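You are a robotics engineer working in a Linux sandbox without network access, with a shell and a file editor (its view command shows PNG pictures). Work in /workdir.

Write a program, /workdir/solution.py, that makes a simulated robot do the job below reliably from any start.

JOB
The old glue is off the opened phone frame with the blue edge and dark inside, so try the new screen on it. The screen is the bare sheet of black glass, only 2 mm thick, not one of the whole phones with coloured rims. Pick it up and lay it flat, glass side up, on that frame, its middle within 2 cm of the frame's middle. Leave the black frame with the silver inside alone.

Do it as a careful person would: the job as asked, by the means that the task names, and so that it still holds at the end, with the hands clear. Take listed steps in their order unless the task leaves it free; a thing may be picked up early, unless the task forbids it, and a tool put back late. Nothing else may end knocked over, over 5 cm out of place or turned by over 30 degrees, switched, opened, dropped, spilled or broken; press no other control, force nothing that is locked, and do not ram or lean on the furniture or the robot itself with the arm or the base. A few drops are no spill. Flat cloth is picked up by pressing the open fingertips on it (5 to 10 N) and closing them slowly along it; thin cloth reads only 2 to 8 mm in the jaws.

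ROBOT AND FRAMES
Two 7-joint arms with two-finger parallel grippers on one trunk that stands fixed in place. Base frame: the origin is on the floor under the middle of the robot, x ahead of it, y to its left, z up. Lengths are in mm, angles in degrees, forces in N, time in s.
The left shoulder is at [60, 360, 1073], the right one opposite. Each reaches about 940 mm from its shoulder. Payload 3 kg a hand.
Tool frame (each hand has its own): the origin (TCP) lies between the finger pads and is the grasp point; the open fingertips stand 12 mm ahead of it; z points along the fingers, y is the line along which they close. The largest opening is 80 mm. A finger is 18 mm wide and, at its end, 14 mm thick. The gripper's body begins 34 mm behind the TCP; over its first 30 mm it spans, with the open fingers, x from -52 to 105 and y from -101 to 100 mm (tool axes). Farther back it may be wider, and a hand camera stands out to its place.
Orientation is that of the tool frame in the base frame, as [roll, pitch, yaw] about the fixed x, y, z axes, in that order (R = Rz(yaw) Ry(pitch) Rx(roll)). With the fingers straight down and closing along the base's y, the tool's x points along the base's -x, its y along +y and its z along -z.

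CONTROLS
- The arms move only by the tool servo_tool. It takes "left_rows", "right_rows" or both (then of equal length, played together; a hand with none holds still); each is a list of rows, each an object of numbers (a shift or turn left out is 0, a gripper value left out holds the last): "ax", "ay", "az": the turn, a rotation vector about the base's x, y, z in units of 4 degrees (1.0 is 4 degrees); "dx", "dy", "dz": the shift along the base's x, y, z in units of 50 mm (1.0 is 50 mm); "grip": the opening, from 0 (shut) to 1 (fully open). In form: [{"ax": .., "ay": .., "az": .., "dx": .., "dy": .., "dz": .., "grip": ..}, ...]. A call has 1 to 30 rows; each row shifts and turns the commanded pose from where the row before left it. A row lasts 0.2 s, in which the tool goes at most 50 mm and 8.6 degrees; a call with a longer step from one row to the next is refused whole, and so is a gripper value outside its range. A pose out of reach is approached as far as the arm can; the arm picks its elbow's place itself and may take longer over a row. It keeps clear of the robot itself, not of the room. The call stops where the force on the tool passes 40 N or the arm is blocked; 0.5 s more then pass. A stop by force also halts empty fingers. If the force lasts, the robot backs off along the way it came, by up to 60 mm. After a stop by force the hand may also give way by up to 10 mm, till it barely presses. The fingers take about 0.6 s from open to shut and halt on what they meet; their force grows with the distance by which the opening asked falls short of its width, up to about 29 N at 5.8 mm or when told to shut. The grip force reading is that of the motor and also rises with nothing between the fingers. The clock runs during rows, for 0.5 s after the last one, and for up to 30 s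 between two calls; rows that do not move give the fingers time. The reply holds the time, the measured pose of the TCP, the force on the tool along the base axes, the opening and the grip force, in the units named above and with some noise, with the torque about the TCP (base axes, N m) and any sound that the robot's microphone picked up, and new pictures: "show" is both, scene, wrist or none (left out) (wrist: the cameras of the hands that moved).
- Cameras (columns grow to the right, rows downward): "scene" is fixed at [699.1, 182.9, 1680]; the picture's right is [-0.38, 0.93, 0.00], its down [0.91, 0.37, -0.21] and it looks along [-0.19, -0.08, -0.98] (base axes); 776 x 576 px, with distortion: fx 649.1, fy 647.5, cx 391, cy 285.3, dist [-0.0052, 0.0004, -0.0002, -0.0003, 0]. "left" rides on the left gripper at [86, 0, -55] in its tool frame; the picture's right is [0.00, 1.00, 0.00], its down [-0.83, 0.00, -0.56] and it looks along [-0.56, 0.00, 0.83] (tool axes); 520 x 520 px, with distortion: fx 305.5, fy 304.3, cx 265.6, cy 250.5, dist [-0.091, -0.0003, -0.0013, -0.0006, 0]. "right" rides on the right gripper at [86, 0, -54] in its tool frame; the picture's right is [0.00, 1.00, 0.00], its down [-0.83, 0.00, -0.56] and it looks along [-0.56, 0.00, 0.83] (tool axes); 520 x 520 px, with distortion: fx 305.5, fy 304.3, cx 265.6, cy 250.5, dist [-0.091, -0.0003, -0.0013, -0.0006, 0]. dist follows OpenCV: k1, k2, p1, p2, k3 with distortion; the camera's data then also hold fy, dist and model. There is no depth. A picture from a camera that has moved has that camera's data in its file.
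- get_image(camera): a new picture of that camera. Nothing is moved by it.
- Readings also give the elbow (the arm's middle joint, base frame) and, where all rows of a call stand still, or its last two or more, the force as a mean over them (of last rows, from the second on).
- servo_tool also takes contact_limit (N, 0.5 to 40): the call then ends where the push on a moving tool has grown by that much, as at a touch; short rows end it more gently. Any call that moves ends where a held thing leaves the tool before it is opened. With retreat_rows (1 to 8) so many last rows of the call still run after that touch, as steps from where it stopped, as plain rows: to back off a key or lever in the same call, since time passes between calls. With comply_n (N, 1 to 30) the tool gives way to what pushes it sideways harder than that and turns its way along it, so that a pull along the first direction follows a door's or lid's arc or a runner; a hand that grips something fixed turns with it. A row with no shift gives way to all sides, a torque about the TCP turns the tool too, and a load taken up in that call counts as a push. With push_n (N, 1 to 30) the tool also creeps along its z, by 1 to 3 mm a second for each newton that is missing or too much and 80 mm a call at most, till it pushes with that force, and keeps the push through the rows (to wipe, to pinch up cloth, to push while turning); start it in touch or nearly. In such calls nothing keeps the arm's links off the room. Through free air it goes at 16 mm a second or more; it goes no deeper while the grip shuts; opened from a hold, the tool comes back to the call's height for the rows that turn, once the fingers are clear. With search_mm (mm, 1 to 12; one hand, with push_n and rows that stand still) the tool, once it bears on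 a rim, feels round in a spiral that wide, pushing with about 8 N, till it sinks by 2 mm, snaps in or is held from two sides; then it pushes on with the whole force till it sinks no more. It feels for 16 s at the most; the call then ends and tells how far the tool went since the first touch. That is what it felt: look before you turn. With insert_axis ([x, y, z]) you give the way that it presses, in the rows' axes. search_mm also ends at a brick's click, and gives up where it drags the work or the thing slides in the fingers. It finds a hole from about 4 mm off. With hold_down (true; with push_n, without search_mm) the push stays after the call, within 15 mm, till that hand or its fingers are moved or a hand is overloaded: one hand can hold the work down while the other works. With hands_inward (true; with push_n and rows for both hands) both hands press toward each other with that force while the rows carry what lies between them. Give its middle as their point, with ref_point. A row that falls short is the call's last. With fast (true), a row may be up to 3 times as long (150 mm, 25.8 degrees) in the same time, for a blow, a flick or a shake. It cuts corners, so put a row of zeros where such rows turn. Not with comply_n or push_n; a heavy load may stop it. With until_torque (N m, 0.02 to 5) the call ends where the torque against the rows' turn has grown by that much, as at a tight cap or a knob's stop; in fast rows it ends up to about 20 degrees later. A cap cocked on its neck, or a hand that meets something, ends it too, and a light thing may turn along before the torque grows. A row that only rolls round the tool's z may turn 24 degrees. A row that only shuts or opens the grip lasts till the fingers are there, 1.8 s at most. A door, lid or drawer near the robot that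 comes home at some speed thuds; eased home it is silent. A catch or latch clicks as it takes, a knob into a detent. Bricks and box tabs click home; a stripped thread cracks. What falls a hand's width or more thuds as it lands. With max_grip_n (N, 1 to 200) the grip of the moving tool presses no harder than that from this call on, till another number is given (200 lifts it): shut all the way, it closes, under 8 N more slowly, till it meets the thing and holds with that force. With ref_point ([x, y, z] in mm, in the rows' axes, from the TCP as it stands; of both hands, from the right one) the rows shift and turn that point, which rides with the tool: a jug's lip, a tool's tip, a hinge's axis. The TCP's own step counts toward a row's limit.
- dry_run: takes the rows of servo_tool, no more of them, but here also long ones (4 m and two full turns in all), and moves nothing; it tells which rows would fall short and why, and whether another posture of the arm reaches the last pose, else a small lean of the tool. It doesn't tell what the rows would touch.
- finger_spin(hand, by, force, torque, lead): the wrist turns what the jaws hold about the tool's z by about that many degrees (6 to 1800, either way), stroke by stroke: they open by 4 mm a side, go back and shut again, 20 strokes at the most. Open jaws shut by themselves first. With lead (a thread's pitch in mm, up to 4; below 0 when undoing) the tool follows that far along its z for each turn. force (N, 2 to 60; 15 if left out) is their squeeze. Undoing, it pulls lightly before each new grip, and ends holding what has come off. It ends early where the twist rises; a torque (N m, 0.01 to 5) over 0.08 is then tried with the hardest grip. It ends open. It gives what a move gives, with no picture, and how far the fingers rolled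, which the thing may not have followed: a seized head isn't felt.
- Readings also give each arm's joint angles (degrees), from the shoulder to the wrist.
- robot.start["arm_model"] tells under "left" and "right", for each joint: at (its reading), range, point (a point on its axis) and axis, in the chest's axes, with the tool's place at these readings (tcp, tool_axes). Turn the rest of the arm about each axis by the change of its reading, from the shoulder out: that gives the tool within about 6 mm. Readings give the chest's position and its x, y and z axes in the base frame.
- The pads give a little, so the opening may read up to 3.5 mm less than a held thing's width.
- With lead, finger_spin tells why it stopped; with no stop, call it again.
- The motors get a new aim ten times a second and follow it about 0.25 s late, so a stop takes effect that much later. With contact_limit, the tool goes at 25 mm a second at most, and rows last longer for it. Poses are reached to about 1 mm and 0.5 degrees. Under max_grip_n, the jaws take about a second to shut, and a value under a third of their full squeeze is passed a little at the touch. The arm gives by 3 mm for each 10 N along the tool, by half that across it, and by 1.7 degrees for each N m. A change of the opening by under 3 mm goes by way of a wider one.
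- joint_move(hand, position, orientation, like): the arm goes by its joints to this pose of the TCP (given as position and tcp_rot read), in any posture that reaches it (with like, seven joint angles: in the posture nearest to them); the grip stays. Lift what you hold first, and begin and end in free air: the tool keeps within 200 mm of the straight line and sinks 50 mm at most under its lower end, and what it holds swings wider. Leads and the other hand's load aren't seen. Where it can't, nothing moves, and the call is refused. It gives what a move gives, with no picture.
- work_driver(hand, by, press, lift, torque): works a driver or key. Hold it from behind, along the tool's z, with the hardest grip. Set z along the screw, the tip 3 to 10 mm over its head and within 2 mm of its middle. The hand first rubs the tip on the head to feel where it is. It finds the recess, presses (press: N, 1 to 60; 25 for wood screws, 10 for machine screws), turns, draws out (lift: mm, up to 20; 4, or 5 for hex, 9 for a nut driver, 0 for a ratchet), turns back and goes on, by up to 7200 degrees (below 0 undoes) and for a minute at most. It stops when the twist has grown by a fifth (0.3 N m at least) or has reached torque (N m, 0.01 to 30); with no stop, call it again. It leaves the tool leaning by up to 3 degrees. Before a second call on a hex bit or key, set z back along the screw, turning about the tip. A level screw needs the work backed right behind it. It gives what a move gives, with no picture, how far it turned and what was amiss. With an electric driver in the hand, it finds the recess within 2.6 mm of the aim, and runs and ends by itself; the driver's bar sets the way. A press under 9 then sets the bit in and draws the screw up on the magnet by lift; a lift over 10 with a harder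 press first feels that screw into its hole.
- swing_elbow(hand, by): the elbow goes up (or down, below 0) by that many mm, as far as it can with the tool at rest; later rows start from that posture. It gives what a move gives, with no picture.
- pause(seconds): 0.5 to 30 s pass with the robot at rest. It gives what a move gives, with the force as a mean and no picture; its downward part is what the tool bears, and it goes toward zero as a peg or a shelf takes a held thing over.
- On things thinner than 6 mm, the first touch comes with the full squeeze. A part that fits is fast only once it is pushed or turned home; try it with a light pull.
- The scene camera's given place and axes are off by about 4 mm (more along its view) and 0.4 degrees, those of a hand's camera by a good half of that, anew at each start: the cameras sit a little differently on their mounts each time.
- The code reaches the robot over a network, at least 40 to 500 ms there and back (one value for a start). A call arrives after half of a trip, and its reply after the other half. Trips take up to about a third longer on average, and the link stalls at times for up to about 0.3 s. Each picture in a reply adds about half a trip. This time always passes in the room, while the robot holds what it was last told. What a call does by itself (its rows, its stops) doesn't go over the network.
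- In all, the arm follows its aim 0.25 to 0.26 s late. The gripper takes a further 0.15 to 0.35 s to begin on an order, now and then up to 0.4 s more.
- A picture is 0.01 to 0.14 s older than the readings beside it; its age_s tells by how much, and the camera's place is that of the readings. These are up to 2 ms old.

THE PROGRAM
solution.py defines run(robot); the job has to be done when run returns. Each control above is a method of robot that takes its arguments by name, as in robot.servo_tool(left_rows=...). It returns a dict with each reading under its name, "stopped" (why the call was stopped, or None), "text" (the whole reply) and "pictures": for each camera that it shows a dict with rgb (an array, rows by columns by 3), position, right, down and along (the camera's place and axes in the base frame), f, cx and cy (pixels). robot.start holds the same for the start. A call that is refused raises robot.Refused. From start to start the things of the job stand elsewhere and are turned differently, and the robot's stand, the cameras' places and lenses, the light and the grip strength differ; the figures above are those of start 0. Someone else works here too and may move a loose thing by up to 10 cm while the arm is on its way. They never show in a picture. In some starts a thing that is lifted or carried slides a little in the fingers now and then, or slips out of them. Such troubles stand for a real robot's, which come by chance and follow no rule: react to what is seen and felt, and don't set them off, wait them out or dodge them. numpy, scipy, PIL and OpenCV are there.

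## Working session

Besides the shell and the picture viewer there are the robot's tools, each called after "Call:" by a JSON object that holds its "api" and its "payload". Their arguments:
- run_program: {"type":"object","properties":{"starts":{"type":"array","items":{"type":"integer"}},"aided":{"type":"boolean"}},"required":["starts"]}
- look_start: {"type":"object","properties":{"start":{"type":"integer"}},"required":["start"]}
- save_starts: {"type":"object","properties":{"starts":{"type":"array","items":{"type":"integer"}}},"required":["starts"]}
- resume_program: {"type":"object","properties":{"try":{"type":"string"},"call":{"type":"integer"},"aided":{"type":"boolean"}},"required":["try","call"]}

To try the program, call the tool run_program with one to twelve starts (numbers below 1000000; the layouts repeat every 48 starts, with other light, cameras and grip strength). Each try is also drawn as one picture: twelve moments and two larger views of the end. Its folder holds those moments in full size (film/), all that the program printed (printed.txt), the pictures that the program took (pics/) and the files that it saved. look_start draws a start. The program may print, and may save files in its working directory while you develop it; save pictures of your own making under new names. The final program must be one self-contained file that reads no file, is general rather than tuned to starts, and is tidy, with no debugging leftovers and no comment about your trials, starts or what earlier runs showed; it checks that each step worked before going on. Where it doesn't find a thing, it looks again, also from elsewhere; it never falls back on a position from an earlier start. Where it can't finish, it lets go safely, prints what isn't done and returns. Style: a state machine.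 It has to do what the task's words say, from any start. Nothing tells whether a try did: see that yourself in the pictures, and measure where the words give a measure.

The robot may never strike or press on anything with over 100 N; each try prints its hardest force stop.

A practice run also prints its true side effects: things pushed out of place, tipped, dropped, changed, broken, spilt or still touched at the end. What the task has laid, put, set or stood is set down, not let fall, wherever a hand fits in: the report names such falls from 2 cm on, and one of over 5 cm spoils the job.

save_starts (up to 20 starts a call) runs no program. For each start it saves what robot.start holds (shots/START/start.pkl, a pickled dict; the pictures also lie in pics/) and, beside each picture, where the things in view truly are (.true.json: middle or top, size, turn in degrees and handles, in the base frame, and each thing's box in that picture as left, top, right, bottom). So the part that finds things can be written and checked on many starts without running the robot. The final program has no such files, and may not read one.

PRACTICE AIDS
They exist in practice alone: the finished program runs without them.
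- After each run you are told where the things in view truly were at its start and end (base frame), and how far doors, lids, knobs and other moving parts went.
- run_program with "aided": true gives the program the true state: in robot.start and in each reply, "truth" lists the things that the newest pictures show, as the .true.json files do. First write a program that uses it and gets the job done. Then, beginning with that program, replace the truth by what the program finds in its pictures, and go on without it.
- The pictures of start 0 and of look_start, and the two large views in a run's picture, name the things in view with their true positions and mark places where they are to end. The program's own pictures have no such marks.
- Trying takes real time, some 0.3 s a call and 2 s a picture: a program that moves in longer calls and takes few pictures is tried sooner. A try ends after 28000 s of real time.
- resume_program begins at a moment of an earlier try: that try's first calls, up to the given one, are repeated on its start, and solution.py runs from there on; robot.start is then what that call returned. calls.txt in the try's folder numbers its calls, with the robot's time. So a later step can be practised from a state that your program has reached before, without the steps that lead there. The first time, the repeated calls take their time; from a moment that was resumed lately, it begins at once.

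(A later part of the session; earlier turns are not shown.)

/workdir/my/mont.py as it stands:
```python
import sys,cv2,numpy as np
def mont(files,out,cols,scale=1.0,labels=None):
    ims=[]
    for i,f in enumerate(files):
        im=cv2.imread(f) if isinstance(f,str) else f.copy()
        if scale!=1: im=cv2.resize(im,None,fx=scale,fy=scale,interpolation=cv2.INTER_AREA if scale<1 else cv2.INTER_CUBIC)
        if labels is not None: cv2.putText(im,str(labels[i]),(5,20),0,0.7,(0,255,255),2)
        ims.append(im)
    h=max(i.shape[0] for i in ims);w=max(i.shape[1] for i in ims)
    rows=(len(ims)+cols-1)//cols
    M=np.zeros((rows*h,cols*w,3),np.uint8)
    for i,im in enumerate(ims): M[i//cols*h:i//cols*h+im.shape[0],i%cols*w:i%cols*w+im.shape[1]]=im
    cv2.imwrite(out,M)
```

View /workdir/my/a.png

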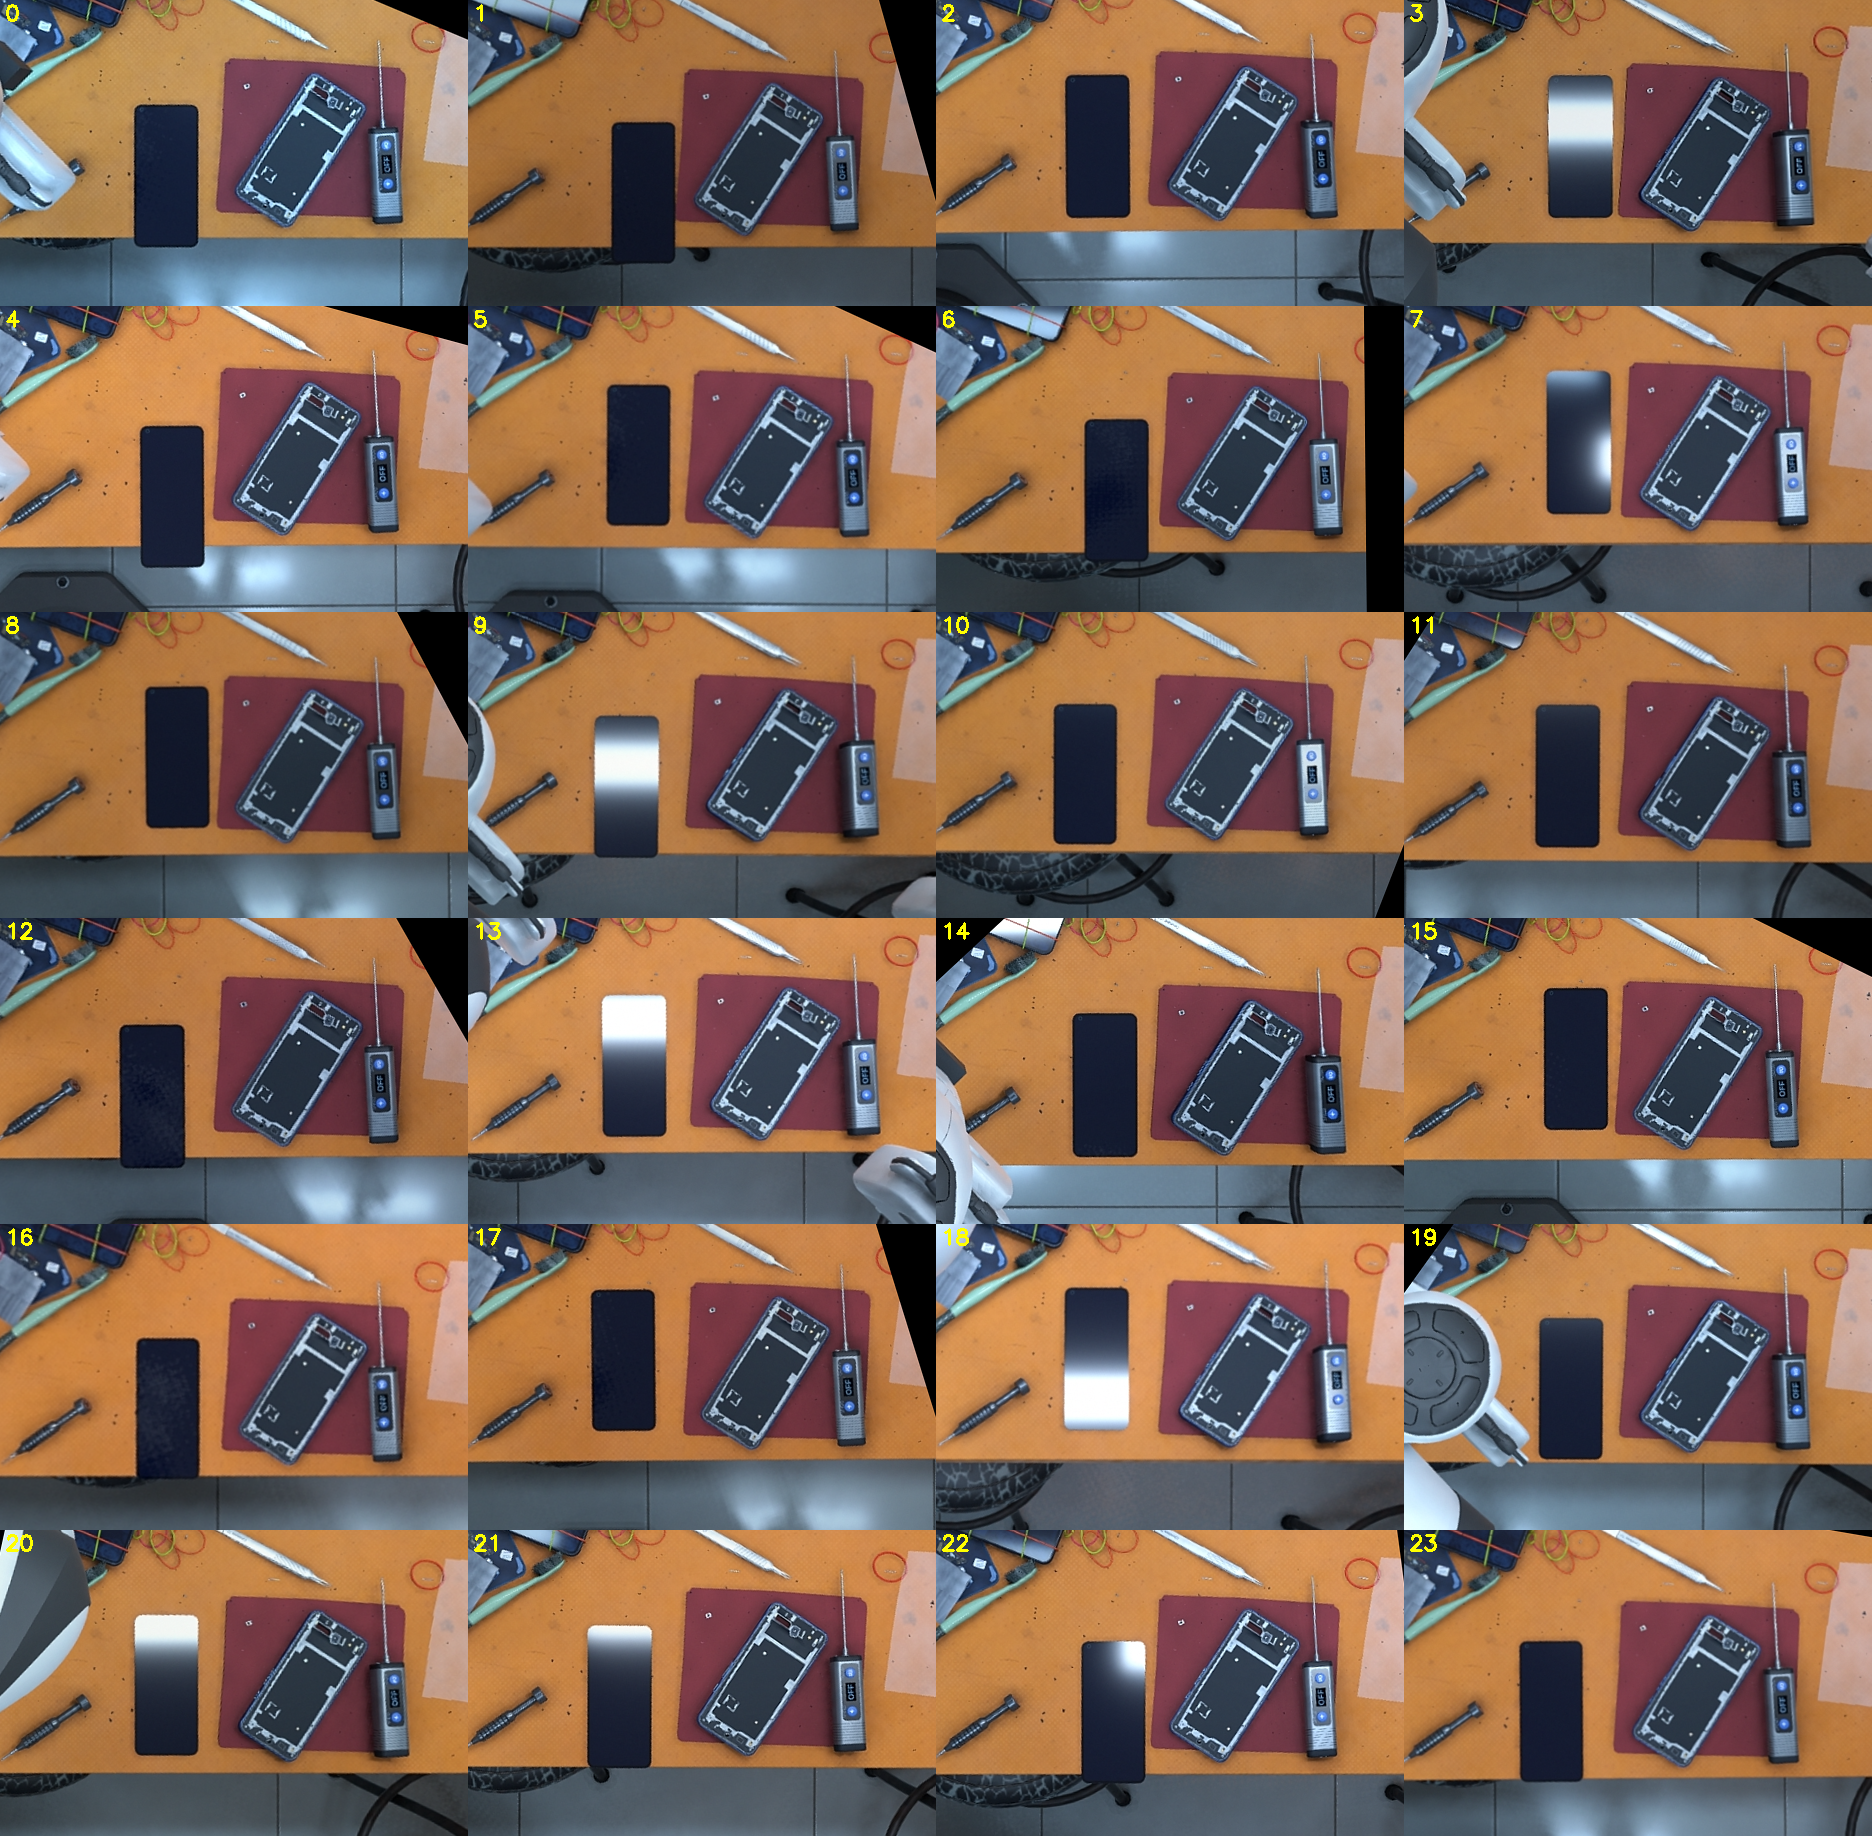

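View /workdir/shots/0/pics/000_left.png

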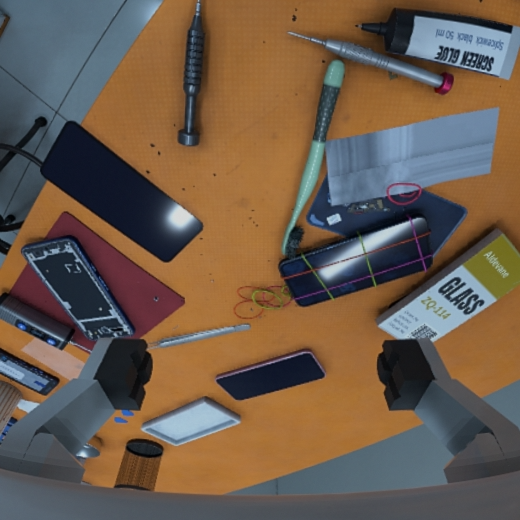

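```bash
cd /workdir; cat > my/base.py <<'E'
import numpy as np, cv2
from scipy.spatial.transform import Rotation as Rot
def down(yaw):
    return Rot.from_euler('z',yaw,degrees=True)*Rot.from_matrix(np.diag([-1.,1,-1]))
class A:
    def __init__(s,robot):
        s.r=robot; s.last=robot.start
    @property
    def p(s): return np.array(s.last['left_position'])
    @property
    def R(s): return Rot.from_euler('xyz',s.last['left_tcp_rot'],degrees=True)
    def rep(s,tag):
        l=s.last
        print(tag,'t',l['time'],l['left_position'],l['left_tcp_rot'],'F',l['left_force'],'T',l['left_torque'],'o',l['left_opening'],'g',l['left_grip_force'],l['stopped'])
    def rows(s,rows,tag='',**k):
        s.last=s.r.servo_tool(left_rows=rows,**k); s.rep(tag); return s.last
    def go(s,p,R=None,step=40,grip=None,tag='go',**k):
        d=np.array(p)-s.p; w=np.zeros(3) if R is None else (R*s.R.inv()).as_rotvec(degrees=True)
        n=int(max(1,np.ceil(np.linalg.norm(d)/step),np.ceil(np.linalg.norm(w)/8)))
        row=dict(zip(('dx','dy','dz','ax','ay','az'),map(float,np.r_[d/50/n,w/4/n])))
        if grip is not None: row['grip']=grip
        return s.rows([row]*n,tag,**k)
def truth(rep,name):
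    t=rep['truth']
    if isinstance(t,dict): t=t.get('things',t)
    for x in t:
        if x['name']==name: return x
E
cat my/base.py - > solution.py <<'E'
def run(robot):
    a=A(robot)
    s=truth(robot.start,'new phone screen'); f=truth(robot.start,'blue phone frame screen seat')
    c=np.array(s['centre']); R=down(s['yaw']+90)
    a.go([c[0],c[1],780+12+150],R,show='both')
    print(a.last['text']); print([k for k in a.last])
    a.go([c[0],c[1],780+12+60],R,show='wrist')
    s=truth(a.last,'new phone screen');print(s);c=np.array(s['centre']); R=down(s['yaw']+90)
    a.go([c[0],c[1],780+12+10],R,show='wrist')
    a.go([c[0],c[1],780+12+10],R)
    a.go([c[0],c[1],780+12-4],R,step=1.5,contact_limit=3,tag='touch')
    print(a.last['text'])
    a.rows([{}]*3,'still',show='wrist')
    a.rows([{'grip':0}],'close',max_grip_n=20)
    a.rows([{}]*3,'still',show='wrist')
    print(truth(a.last,'new phone screen'))
    a.go(a.p+[0,0,18],R,step=5,show='both')
    print(truth(a.last,'new phone screen'))
    f=truth(a.last,'blue phone frame screen seat');c=np.array(f['top']); R=down(f['yaw']+90)
    a.go([c[0],c[1],a.p[2]],R,step=15,show='both')
    print(truth(a.last,'new phone screen'))
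    a.go([c[0],c[1],789+12-4],R,step=1.5,contact_limit=3,tag='touch',show='wrist')
    print(truth(a.last,'new phone screen'))
    a.rows([{'grip':1}],'open')
    a.go(a.p+[0,0,100],R,step=20,show='both')
    print(truth(a.last,'new phone screen'))
E
```

```text
(no output)
```

Call:
{"api": "run_program", "payload": {"starts": [10], "aided": true}}

```text
start 10: the program ran to its end; ended at 23 s after 13 calls; force stops 0; side effects: none; picture: runs/004_start10/film.png
truly, at the start (base frame, mm): new phone screen middle [640.0, 261.0, 781.0], turned -45.0 degrees; blue phone frame screen seat top [762.0, 154.0, 789.0], turned -78.0 degrees; grey precision screwdriver middle [517.0, 325.0, 787.0], turned 170.0 degrees; grey screwdriver swivel top middle [575.0, 314.0, 789.0], turned to -0.0 degrees (shut 0.0, open 360.0); glue remover speed button middle [803.0, 63.0, 807.0], slid to -0.0 (shut 0.0, open 2.0); silver precision screwdriver middle [512.0, 458.0, 786.0], turned -103.0 degrees; electric glue remover middle [809.0, 70.0, 794.0], turned 48.0 degrees; screen glue tube middle [495.0, 518.0, 790.0], turned -93.0 degrees; cleaning toothbrush middle [608.0, 421.0, 786.0], turned -11.0 degrees; phone middle [378.0, 534.0, 784.0], turned -37.0 degrees; silver screwdriver swivel top middle [528.0, 524.0, 789.0], turned to -0.0 degrees (shut 0.0, open 360.0); glue remover power button middle [831.0, 94.0, 807.0], slid to -0.0 (shut 0.0, open 2.0); blue phone frame middle [762.0, 154.0, 786.0], turned -78.0 degrees; dirty cleaning rag middle [597.0, 517.0, 782.0], its own corners [[543.0, 587.0, 780.0], [580.0, 432.0, 780.0], [613.0, 439.0, 783.0], [575.0, 592.0, 781.0]], 71% lying open; black phone frame middle [938.0, -43.0, 784.0],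 turned -45.0 degrees; SIM card middle [659.0, 450.0, 781.0], turned -45.0 degrees
truly, at the end (base frame, mm): new phone screen middle [673.0, 262.0, 781.0], turned -45.0 degrees; blue phone frame screen seat top [765.0, 145.0, 789.0], turned -78.0 degrees; blue phone frame middle [765.0, 145.0, 786.0], turned -78.0 degrees; work mat middle [780.0, 155.0, 781.0], turned -45.0 degrees; glue remover power button middle [831.0, 94.0, 807.0], slid to -0.0 (shut 0.0, open 2.0); glue remover speed button middle [803.0, 63.0, 807.0], slid to -0.0 (shut 0.0, open 2.0); electric glue remover middle [809.0, 70.0, 794.0], turned 48.0 degrees; earth clip middle [771.0, 246.0, 783.0], turned -25.0 degrees; glue remover rod middle [877.0, 146.0, 794.0], turned to 0.0 degrees (shut 0.0, open 360.0); tweezers spring leg middle [843.0, 282.0, 785.0], turned to -0.0 degrees (shut 0.0, open 3.0); steel tweezers middle [842.0, 286.0, 781.0], turned -74.0 degrees; red rubber band middle [952.0, 141.0, 781.0]; peeled screen film middle [936.0, 69.0, 780.0], its own corners [[851.0, 49.0, 780.0], [892.0, -3.0, 780.0], [1027.0, 87.0, 780.0], [979.0, 140.0, 781.0]], 100% lying open; orange rubber band middle [790.0, 359.0, 781.0]; orange rubber band middle [763.0, 370.0, 782.0]; green rubber band middle [770.0, 384.0, 784.0]
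truly, parts that move: grey screwdriver swivel top turns from 0 (shut) to 360 (open) degrees: -0 at the start, -0 to -0 on the way, -0 at the end; glue remover speed button slides from 0 (shut) to 2 (open) mm: -0 at the start, -0 to -0 on the way, -0 at the end; silver screwdriver swivel top turns from 0 (shut) to 360 (open) degrees: -0 at the start, -0 to -0 on the way, -0 at the end; glue remover power button slides from 0 (shut) to 2 (open) mm: -0 at the start, -0 to -0 on the way, -0 at the end; tweezers spring leg turns from 0 (shut) to 3 (open) degrees: -0 at the start, -0 to -0 on the way, -0 at the end; glue remover rod turns from 0 (shut) to 360 (open) degrees: 0 at the start, 0 to 0 on the way, 0 at the end
.0
left_joint angles: [3.5, 34.9, 5.4, 113.9, -5.7, 31.4, 57.8]
left_elbow: [306.1, 337.7, 1282.3]
right_position: [631.5, -129.1, 992.9]
right_tcp_rot: [-180.0, 0.0, -180.0]
right_force: [-0.3, 0.4, 0.1]
right_torque: [-0.04, 0.04, -0.01]
right_opening: 80.0
right_grip_force: 0.1
right_joint angles: [17.0, 16.2, 5.3, 109.0, -1.8, 54.9, 23.2]
right_elbow: [219.1, -304.2, 1356.0]
left joints allow a turn about the tool's z of: [300.0, -100.0]
chest position: [-0.1, -0.0, 1073.1]
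chest axes: [[1.0, 0.0, 0.0], [0.0, 1.0, 0.0], [0.0, 0.0, 1.0]]
stopped in row 7 (left hand): the force on the tool changed by as much as was asked; the commanded pose now lies on the row's line, as far along as the tool got
still t 8.1 [658.9, 264.3, 794.2] [-179.8, 0.0, -135.1] F [0.8, 0.5, 0.7] T [0.0, 0.0, 0.0] o 80.0 g 0.0 None
close t 12.2 [658.9, 264.3, 794.4] [-179.9, 0.0, -135.1] F [-0.3, -0.5, 0.0] T [-0.04, -0.01, 0.0] o 0.2 g 20.6 None
still t 13.4 [658.9, 264.3, 794.4] [-179.9, 0.0, -135.0] F [0.5, -0.1, -0.1] T [0.02, 0.02, -0.01] o 0.2 g 20.6 None
{'name': 'new phone screen', 'centre': [673.0, 262.0, 781.0], 'size': [71.0, 158.0, 2.0], 'yaw': -45.0, 'tilt': 0, 'foot_top_z': [780.0, 782.0]}
go t 14.8 [659.0, 263.8, 812.3] [-179.9, 0.0, -135.1] F [-0.2, 0.6, 0.2] T [0.02, 0.02, -0.02] o 0.2 g 20.4 None
{'name': 'new phone screen', 'centre': [673.0, 262.0, 781.0], 'size': [71.0, 158.0, 2.0], 'yaw': -45.0, 'tilt': 0, 'foot_top_z': [780.0, 782.0]}
go t 17.6 [761.3, 154.5, 812.2] [179.7, -0.1, -167.7] F [0.2, 0.4, 0.3] T [0.01, 0.01, 0.0] o 0.2 g 21.4 None
{'name': 'new phone screen', 'centre': [673.0, 262.0, 781.0], 'size': [71.0, 158.0, 2.0], 'yaw': -45.0, 'tilt': 0, 'foot_top_z': [780.0, 782.0]}
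touch t 20.2 [762.6, 153.3, 801.5] [-179.7, 0.0, -168.1] F [0.4, 0.2, 0.1] T [-0.02, 0.02, -0.02] o 0.2 g 21.1 stopped in row 10 (left hand): the force on the tool changed by as much as was asked; the commanded pose now lies on the row's line, as far along as the tool got
{'name': 'new phone screen', 'centre': [673.0, 262.0, 781.0], 'size': [71.0, 158.0, 2.0], 'yaw': -45.0, 'tilt': 0, 'foot_top_z': [780.0, 782.0]}
open t 21.8 [763.0, 153.2, 802.3] [-179.7, 0.1, -168.1] F [0.0, 0.2, 3.4] T [-0.09, 0.0, -0.04] o 79.9 g 0.1 None
go t 23.4 [762.8, 152.3, 901.6] [-179.9, 0.1, -168.1] F [0.6, 0.6, -1.2] T [0.01, 0.01, -0.02] o 80.0 g 0.0 None
{'name': 'new phone screen', 'centre': [673.0, 262.0, 781.0], 'size': [71.0, 158.0, 2.0], 'yaw': -45.0, 'tilt': 0, 'foot_top_z': [780.0, 782.0]}
```

```bash
cd /workdir; cut -c1-330 runs/004_start10/printed.txt | head -40; ls runs/004_start10/*; cat runs/004_start10/calls.txt | cut -c1-200
```

```text
go t 2.0 [639.1, 260.5, 942.9] [-179.9, -0.1, -135.0] F [-0.2, -0.2, 2.0] T [-0.01, -0.02, -0.03] o 80.0 g 0.2 None
time: 2.0
left_position: [639.1, 260.5, 942.9]
left_tcp_rot: [-179.9, -0.1, -135.0]
left_force: [-0.2, -0.2, 2.0]
left_torque: [-0.01, -0.02, -0.03]
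left_opening: 80.0
left_grip_force: 0.2
left_joint angles: [1.9, 15.9, 8.1, 117.9, -2.9, 46.5, 56.7]
left_elbow: [221.3, 343.1, 1355.5]
right_position: [631.3, -129.0, 993.2]
right_tcp_rot: [-180.0, 0.0, -180.0]
right_force: [-1.0, 0.6, -0.3]
right_torque: [0.02, -0.02, -0.01]
right_opening: 80.0
right_grip_force: 0.2
right_joint angles: [17.0, 16.2, 5.3, 109.0, -1.8, 54.8, 23.2]
right_elbow: [220.9, -304.3, 1354.3]
left joints allow a turn about the tool's z of: [300.0, -60.0]
chest position: [-0.4, -0.1, 1073.1]
chest axes: [[1.0, -0.0001, 0.0003], [0.0001, 1.0, 0.0001], [-0.0003, -0.0001, 1.0]]
['stopped', 'text', 'time', 'left_position', 'left_tcp_rot', 'left_force', 'left_torque', 'left_opening', 'left_grip_force', 'left_joint angles', 'left_elbow', 'right_position', 'right_tcp_rot', 'right_force', 'right_torque', 'right_opening', 'right_grip_force', 'right_joint angles', 'right_elbow', "left joints allow a turn abou
go t 3.2 [640.4, 261.9, 851.5] [-179.9, -0.1, -135.0] F [-0.1, 0.4, 1.2] T [0.0, -0.01, 0.0] o 80.0 g 0.1 None
{'name': 'new phone screen', 'centre': [659.0, 264.0, 781.0], 'size': [71.0, 158.0, 2.0], 'yaw': -45.0, 'tilt': 0, 'foot_top_z': [780.0, 782.0]}
go t 4.2 [659.2, 264.1, 802.4] [179.6, 0.1, -135.1] F [-0.3, -0.3, 1.1] T [0.0, 0.01, 0.0] o 80.0 g 0.0 None
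go t 5.0 [659.0, 264.3, 801.3] [-179.9, 0.0, -135.1] F [-0.5, 0.1, -0.1] T [-0.01, 0.03, -0.01] o 80.0 g 0.0 None
touch t 6.9 [658.9, 264.3, 794.2] [-179.8, 0.0, -135.0] F [1.1, -1.0, 0.6] T [-0.01, -0.04, 0.01] o 80.0 g 0.0 stopped in row 7 (left hand): the force on the tool changed by as much as was asked; the commanded pose now lies on the row's line, as far along as the tool got
time: 6.9
left_position: [658.9, 264.3, 794.2]
left_tcp_rot: [-179.8, 0.0, -135.0]
left_force: [1.1, -1.0, 0.6]
left_torque: [-0.01, -0.04, 0.01]
left_opening: 80.0
left_grip_force: 0.0
left_joint angles: [3.5, 34.9, 5.4, 113.9, -5.7, 31.4, 57.8]
left_elbow: [306.1, 337.7, 1282.3]
right_position: [631.5, -129.1, 992.9]
right_tcp_rot: [-180.0, 0.0, -180.0]
right_force: [-0.3, 0.4, 0.1]
right_torque: [-0.04, 0.04, -0.01]
runs/004_start10/calls.txt
runs/004_start10/film.png
runs/004_start10/printed.txt
runs/004_start10/solution.py

runs/004_start10/film:
00_0s.png
01_2s.png
02_2s.png
03_8s.png
04_13s.png
05_13s.png
06_15s.png
07_15s.png
08_18s.png
09_23s.png
10_23s.png
11_23s.png

runs/004_start10/pics:
000_left.json
000_left.png
000_right.json
000_right.png
000_scene.json
000_scene.png
001_left.json
001_left.png
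001_scene.json
001_scene.png
002_left.json
002_left.png
003_left.json
003_left.png
006_left.json
006_left.png
009_left.json
009_left.png
011_left.json
011_left.png
011_scene.json
011_scene.png
012_left.json
012_left.png
012_scene.json
012_scene.png
013_left.json
013_left.png
015_left.json
015_left.png
015_scene.json
015_scene.png
1 2.0 s servo_tool
2 3.2 s servo_tool
3 4.2 s servo_tool
4 5.0 s servo_tool
5 6.9 s servo_tool
6 8.1 s servo_tool
7 12.2 s servo_tool
8 13.4 s servo_tool
9 14.8 s servo_tool
10 17.6 s servo_tool
11 20.2 s servo_tool
12 21.8 s servo_tool
13 23.4 s servo_tool
```

View /workdir/runs/004_start10/film.png

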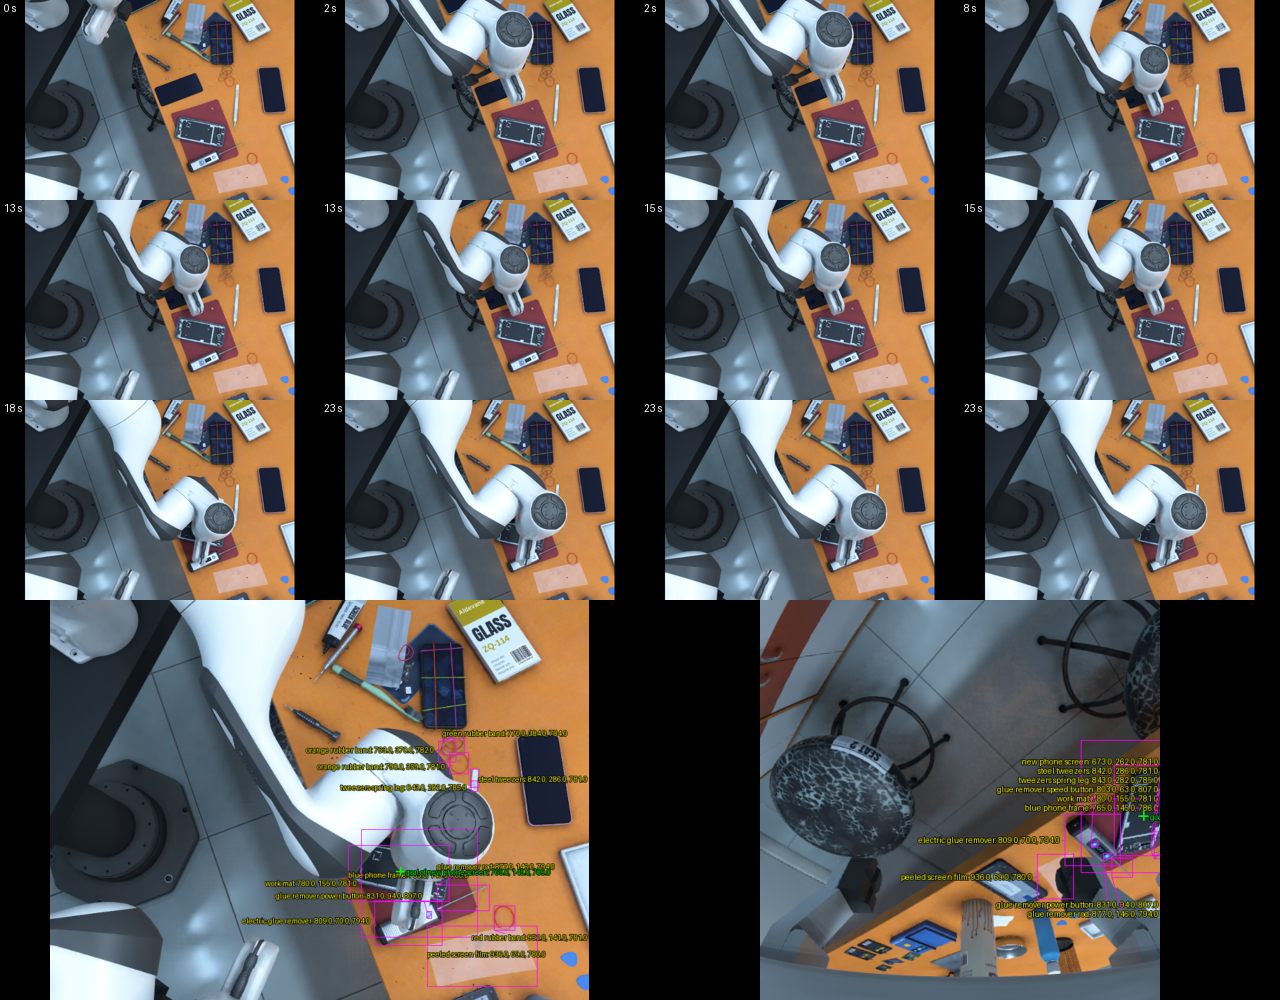

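```bash
cd /workdir; python3 -c "
import sys,glob; sys.path.insert(0,'my')
from mont import *
fs=sorted(glob.glob('runs/004_start10/pics/*_left.png'))[1:]
mont(fs,'my/a.png',4,0.9,[f[-12:-9] for f in fs])
"
```

```text
(no output)
```

View /workdir/my/a.png

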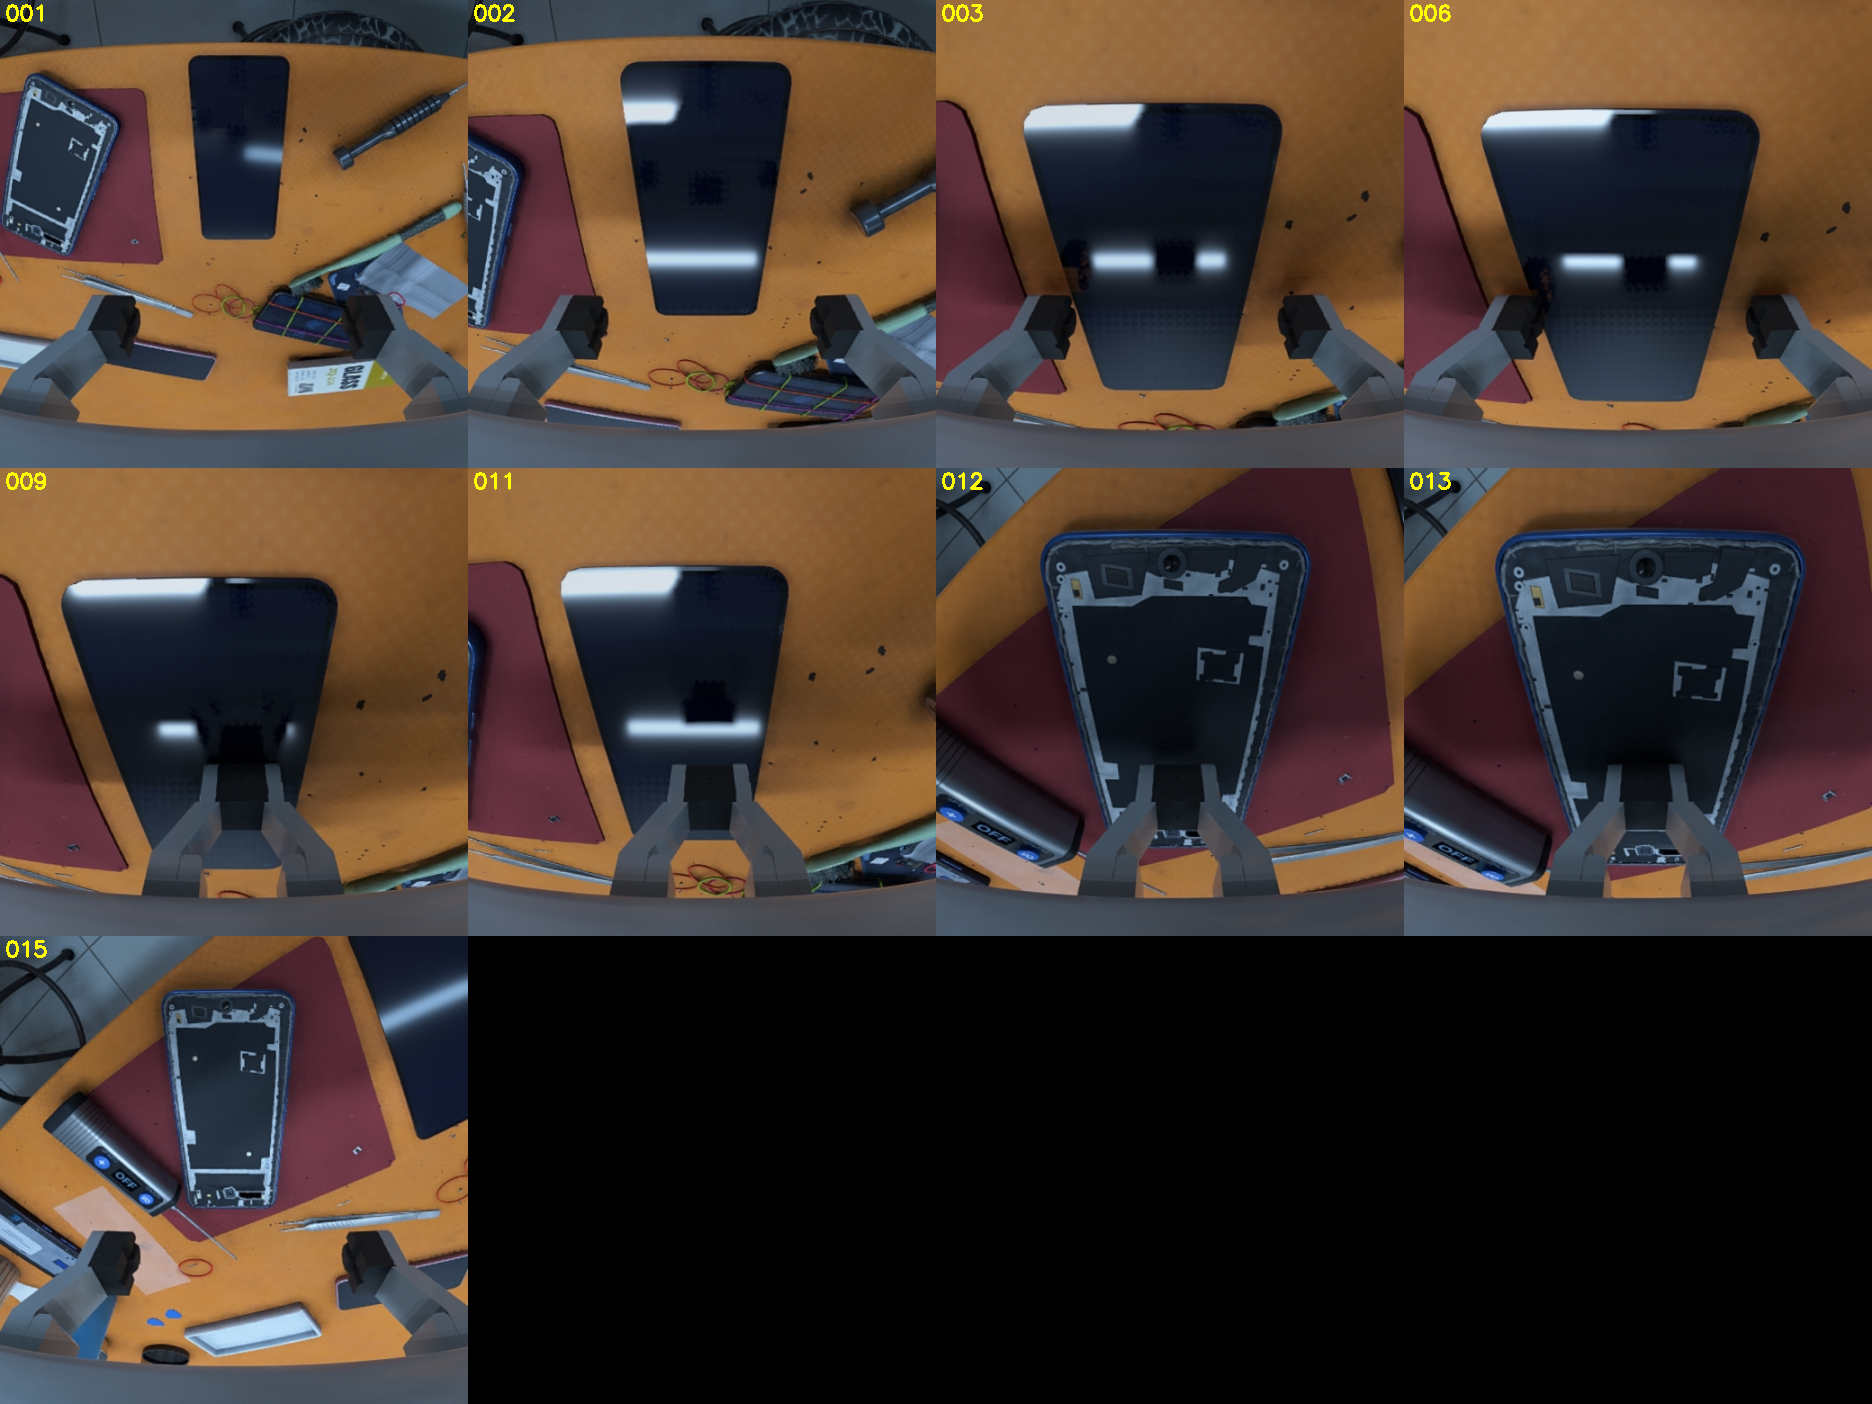

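```bash
cd /workdir; cat my/base.py - > solution.py <<'E'
def T(a,n='new phone screen'):
    s=truth(a.last,n)
    print('   TRUE',n,s and (s.get('centre',s.get('top')),s['yaw'],s.get('tilt'),s.get('foot_top_z')))
    return s
def run(robot):
    a=A(robot)
    s=T(a); f=truth(robot.start,'blue phone frame screen seat')
    c=np.array(s['centre']); R=down(s['yaw']+90)
    a.go([c[0],c[1],780+12+150],R,show='wrist')
    a.go([c[0],c[1],780+12+60],R,show='wrist')
    for k in range(5):
        s=T(a);c=np.array(s['centre']); R=down(s['yaw']+90)
        a.go([c[0],c[1],780+12+15],R,show='wrist')
        if T(a)['centre']==s['centre']: break
    u=np.array([.7071,-.7071,0])
    gap=(np.array(f['top'])-c)@u-122
    print('gap',gap)
    if gap<22:
        a.rows([{'grip':0.3}],'close')
        a.go([c[0],c[1],780+12-4],R,step=2,contact_limit=3,tag='touch')
        a.rows([{}]*5,'push',push_n=4,show='wrist')
        T(a)
        a.go(a.p-u*(28-gap),None,step=3,push_n=4,tag='drag',show='wrist')
        T(a)
        a.go(a.p+[0,0,15],R,step=8)
        a.rows([{'grip':1}],'open',show='wrist')
        s=T(a);c=np.array(s['centre']); R=down(s['yaw']+90)
    a.go([c[0],c[1],780+12+6],R)
    a.go([c[0],c[1],780+12-4],R,step=1.5,contact_limit=3,tag='touch')
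    a.rows([{}]*3,'still',show='wrist')
    a.rows([{'grip':0}],'close',max_grip_n=20)
    a.rows([{}]*3,'still',show='wrist')
    T(a)
    a.go(a.p+[0,0,18],R,step=5,show='wrist')
    T(a)
    if a.last['left_opening']<60: return
    f=T(a,'blue phone frame screen seat') or f;c=np.array(f['top']); R=down(f['yaw']+90)
    a.go([c[0],c[1],a.p[2]],R,step=15,show='wrist')
    T(a)
    a.go([c[0],c[1],a.p[2]-3],R,step=15)
    a.go([c[0],c[1],789+12-4],R,step=1.5,contact_limit=3,tag='touch',show='wrist')
    T(a)
    a.rows([{'grip':1}],'open')
    a.go(a.p+[0,0,100],R,step=20,show='wrist')
    T(a);T(a,'blue phone frame')
E
```

```text
(no output)
```

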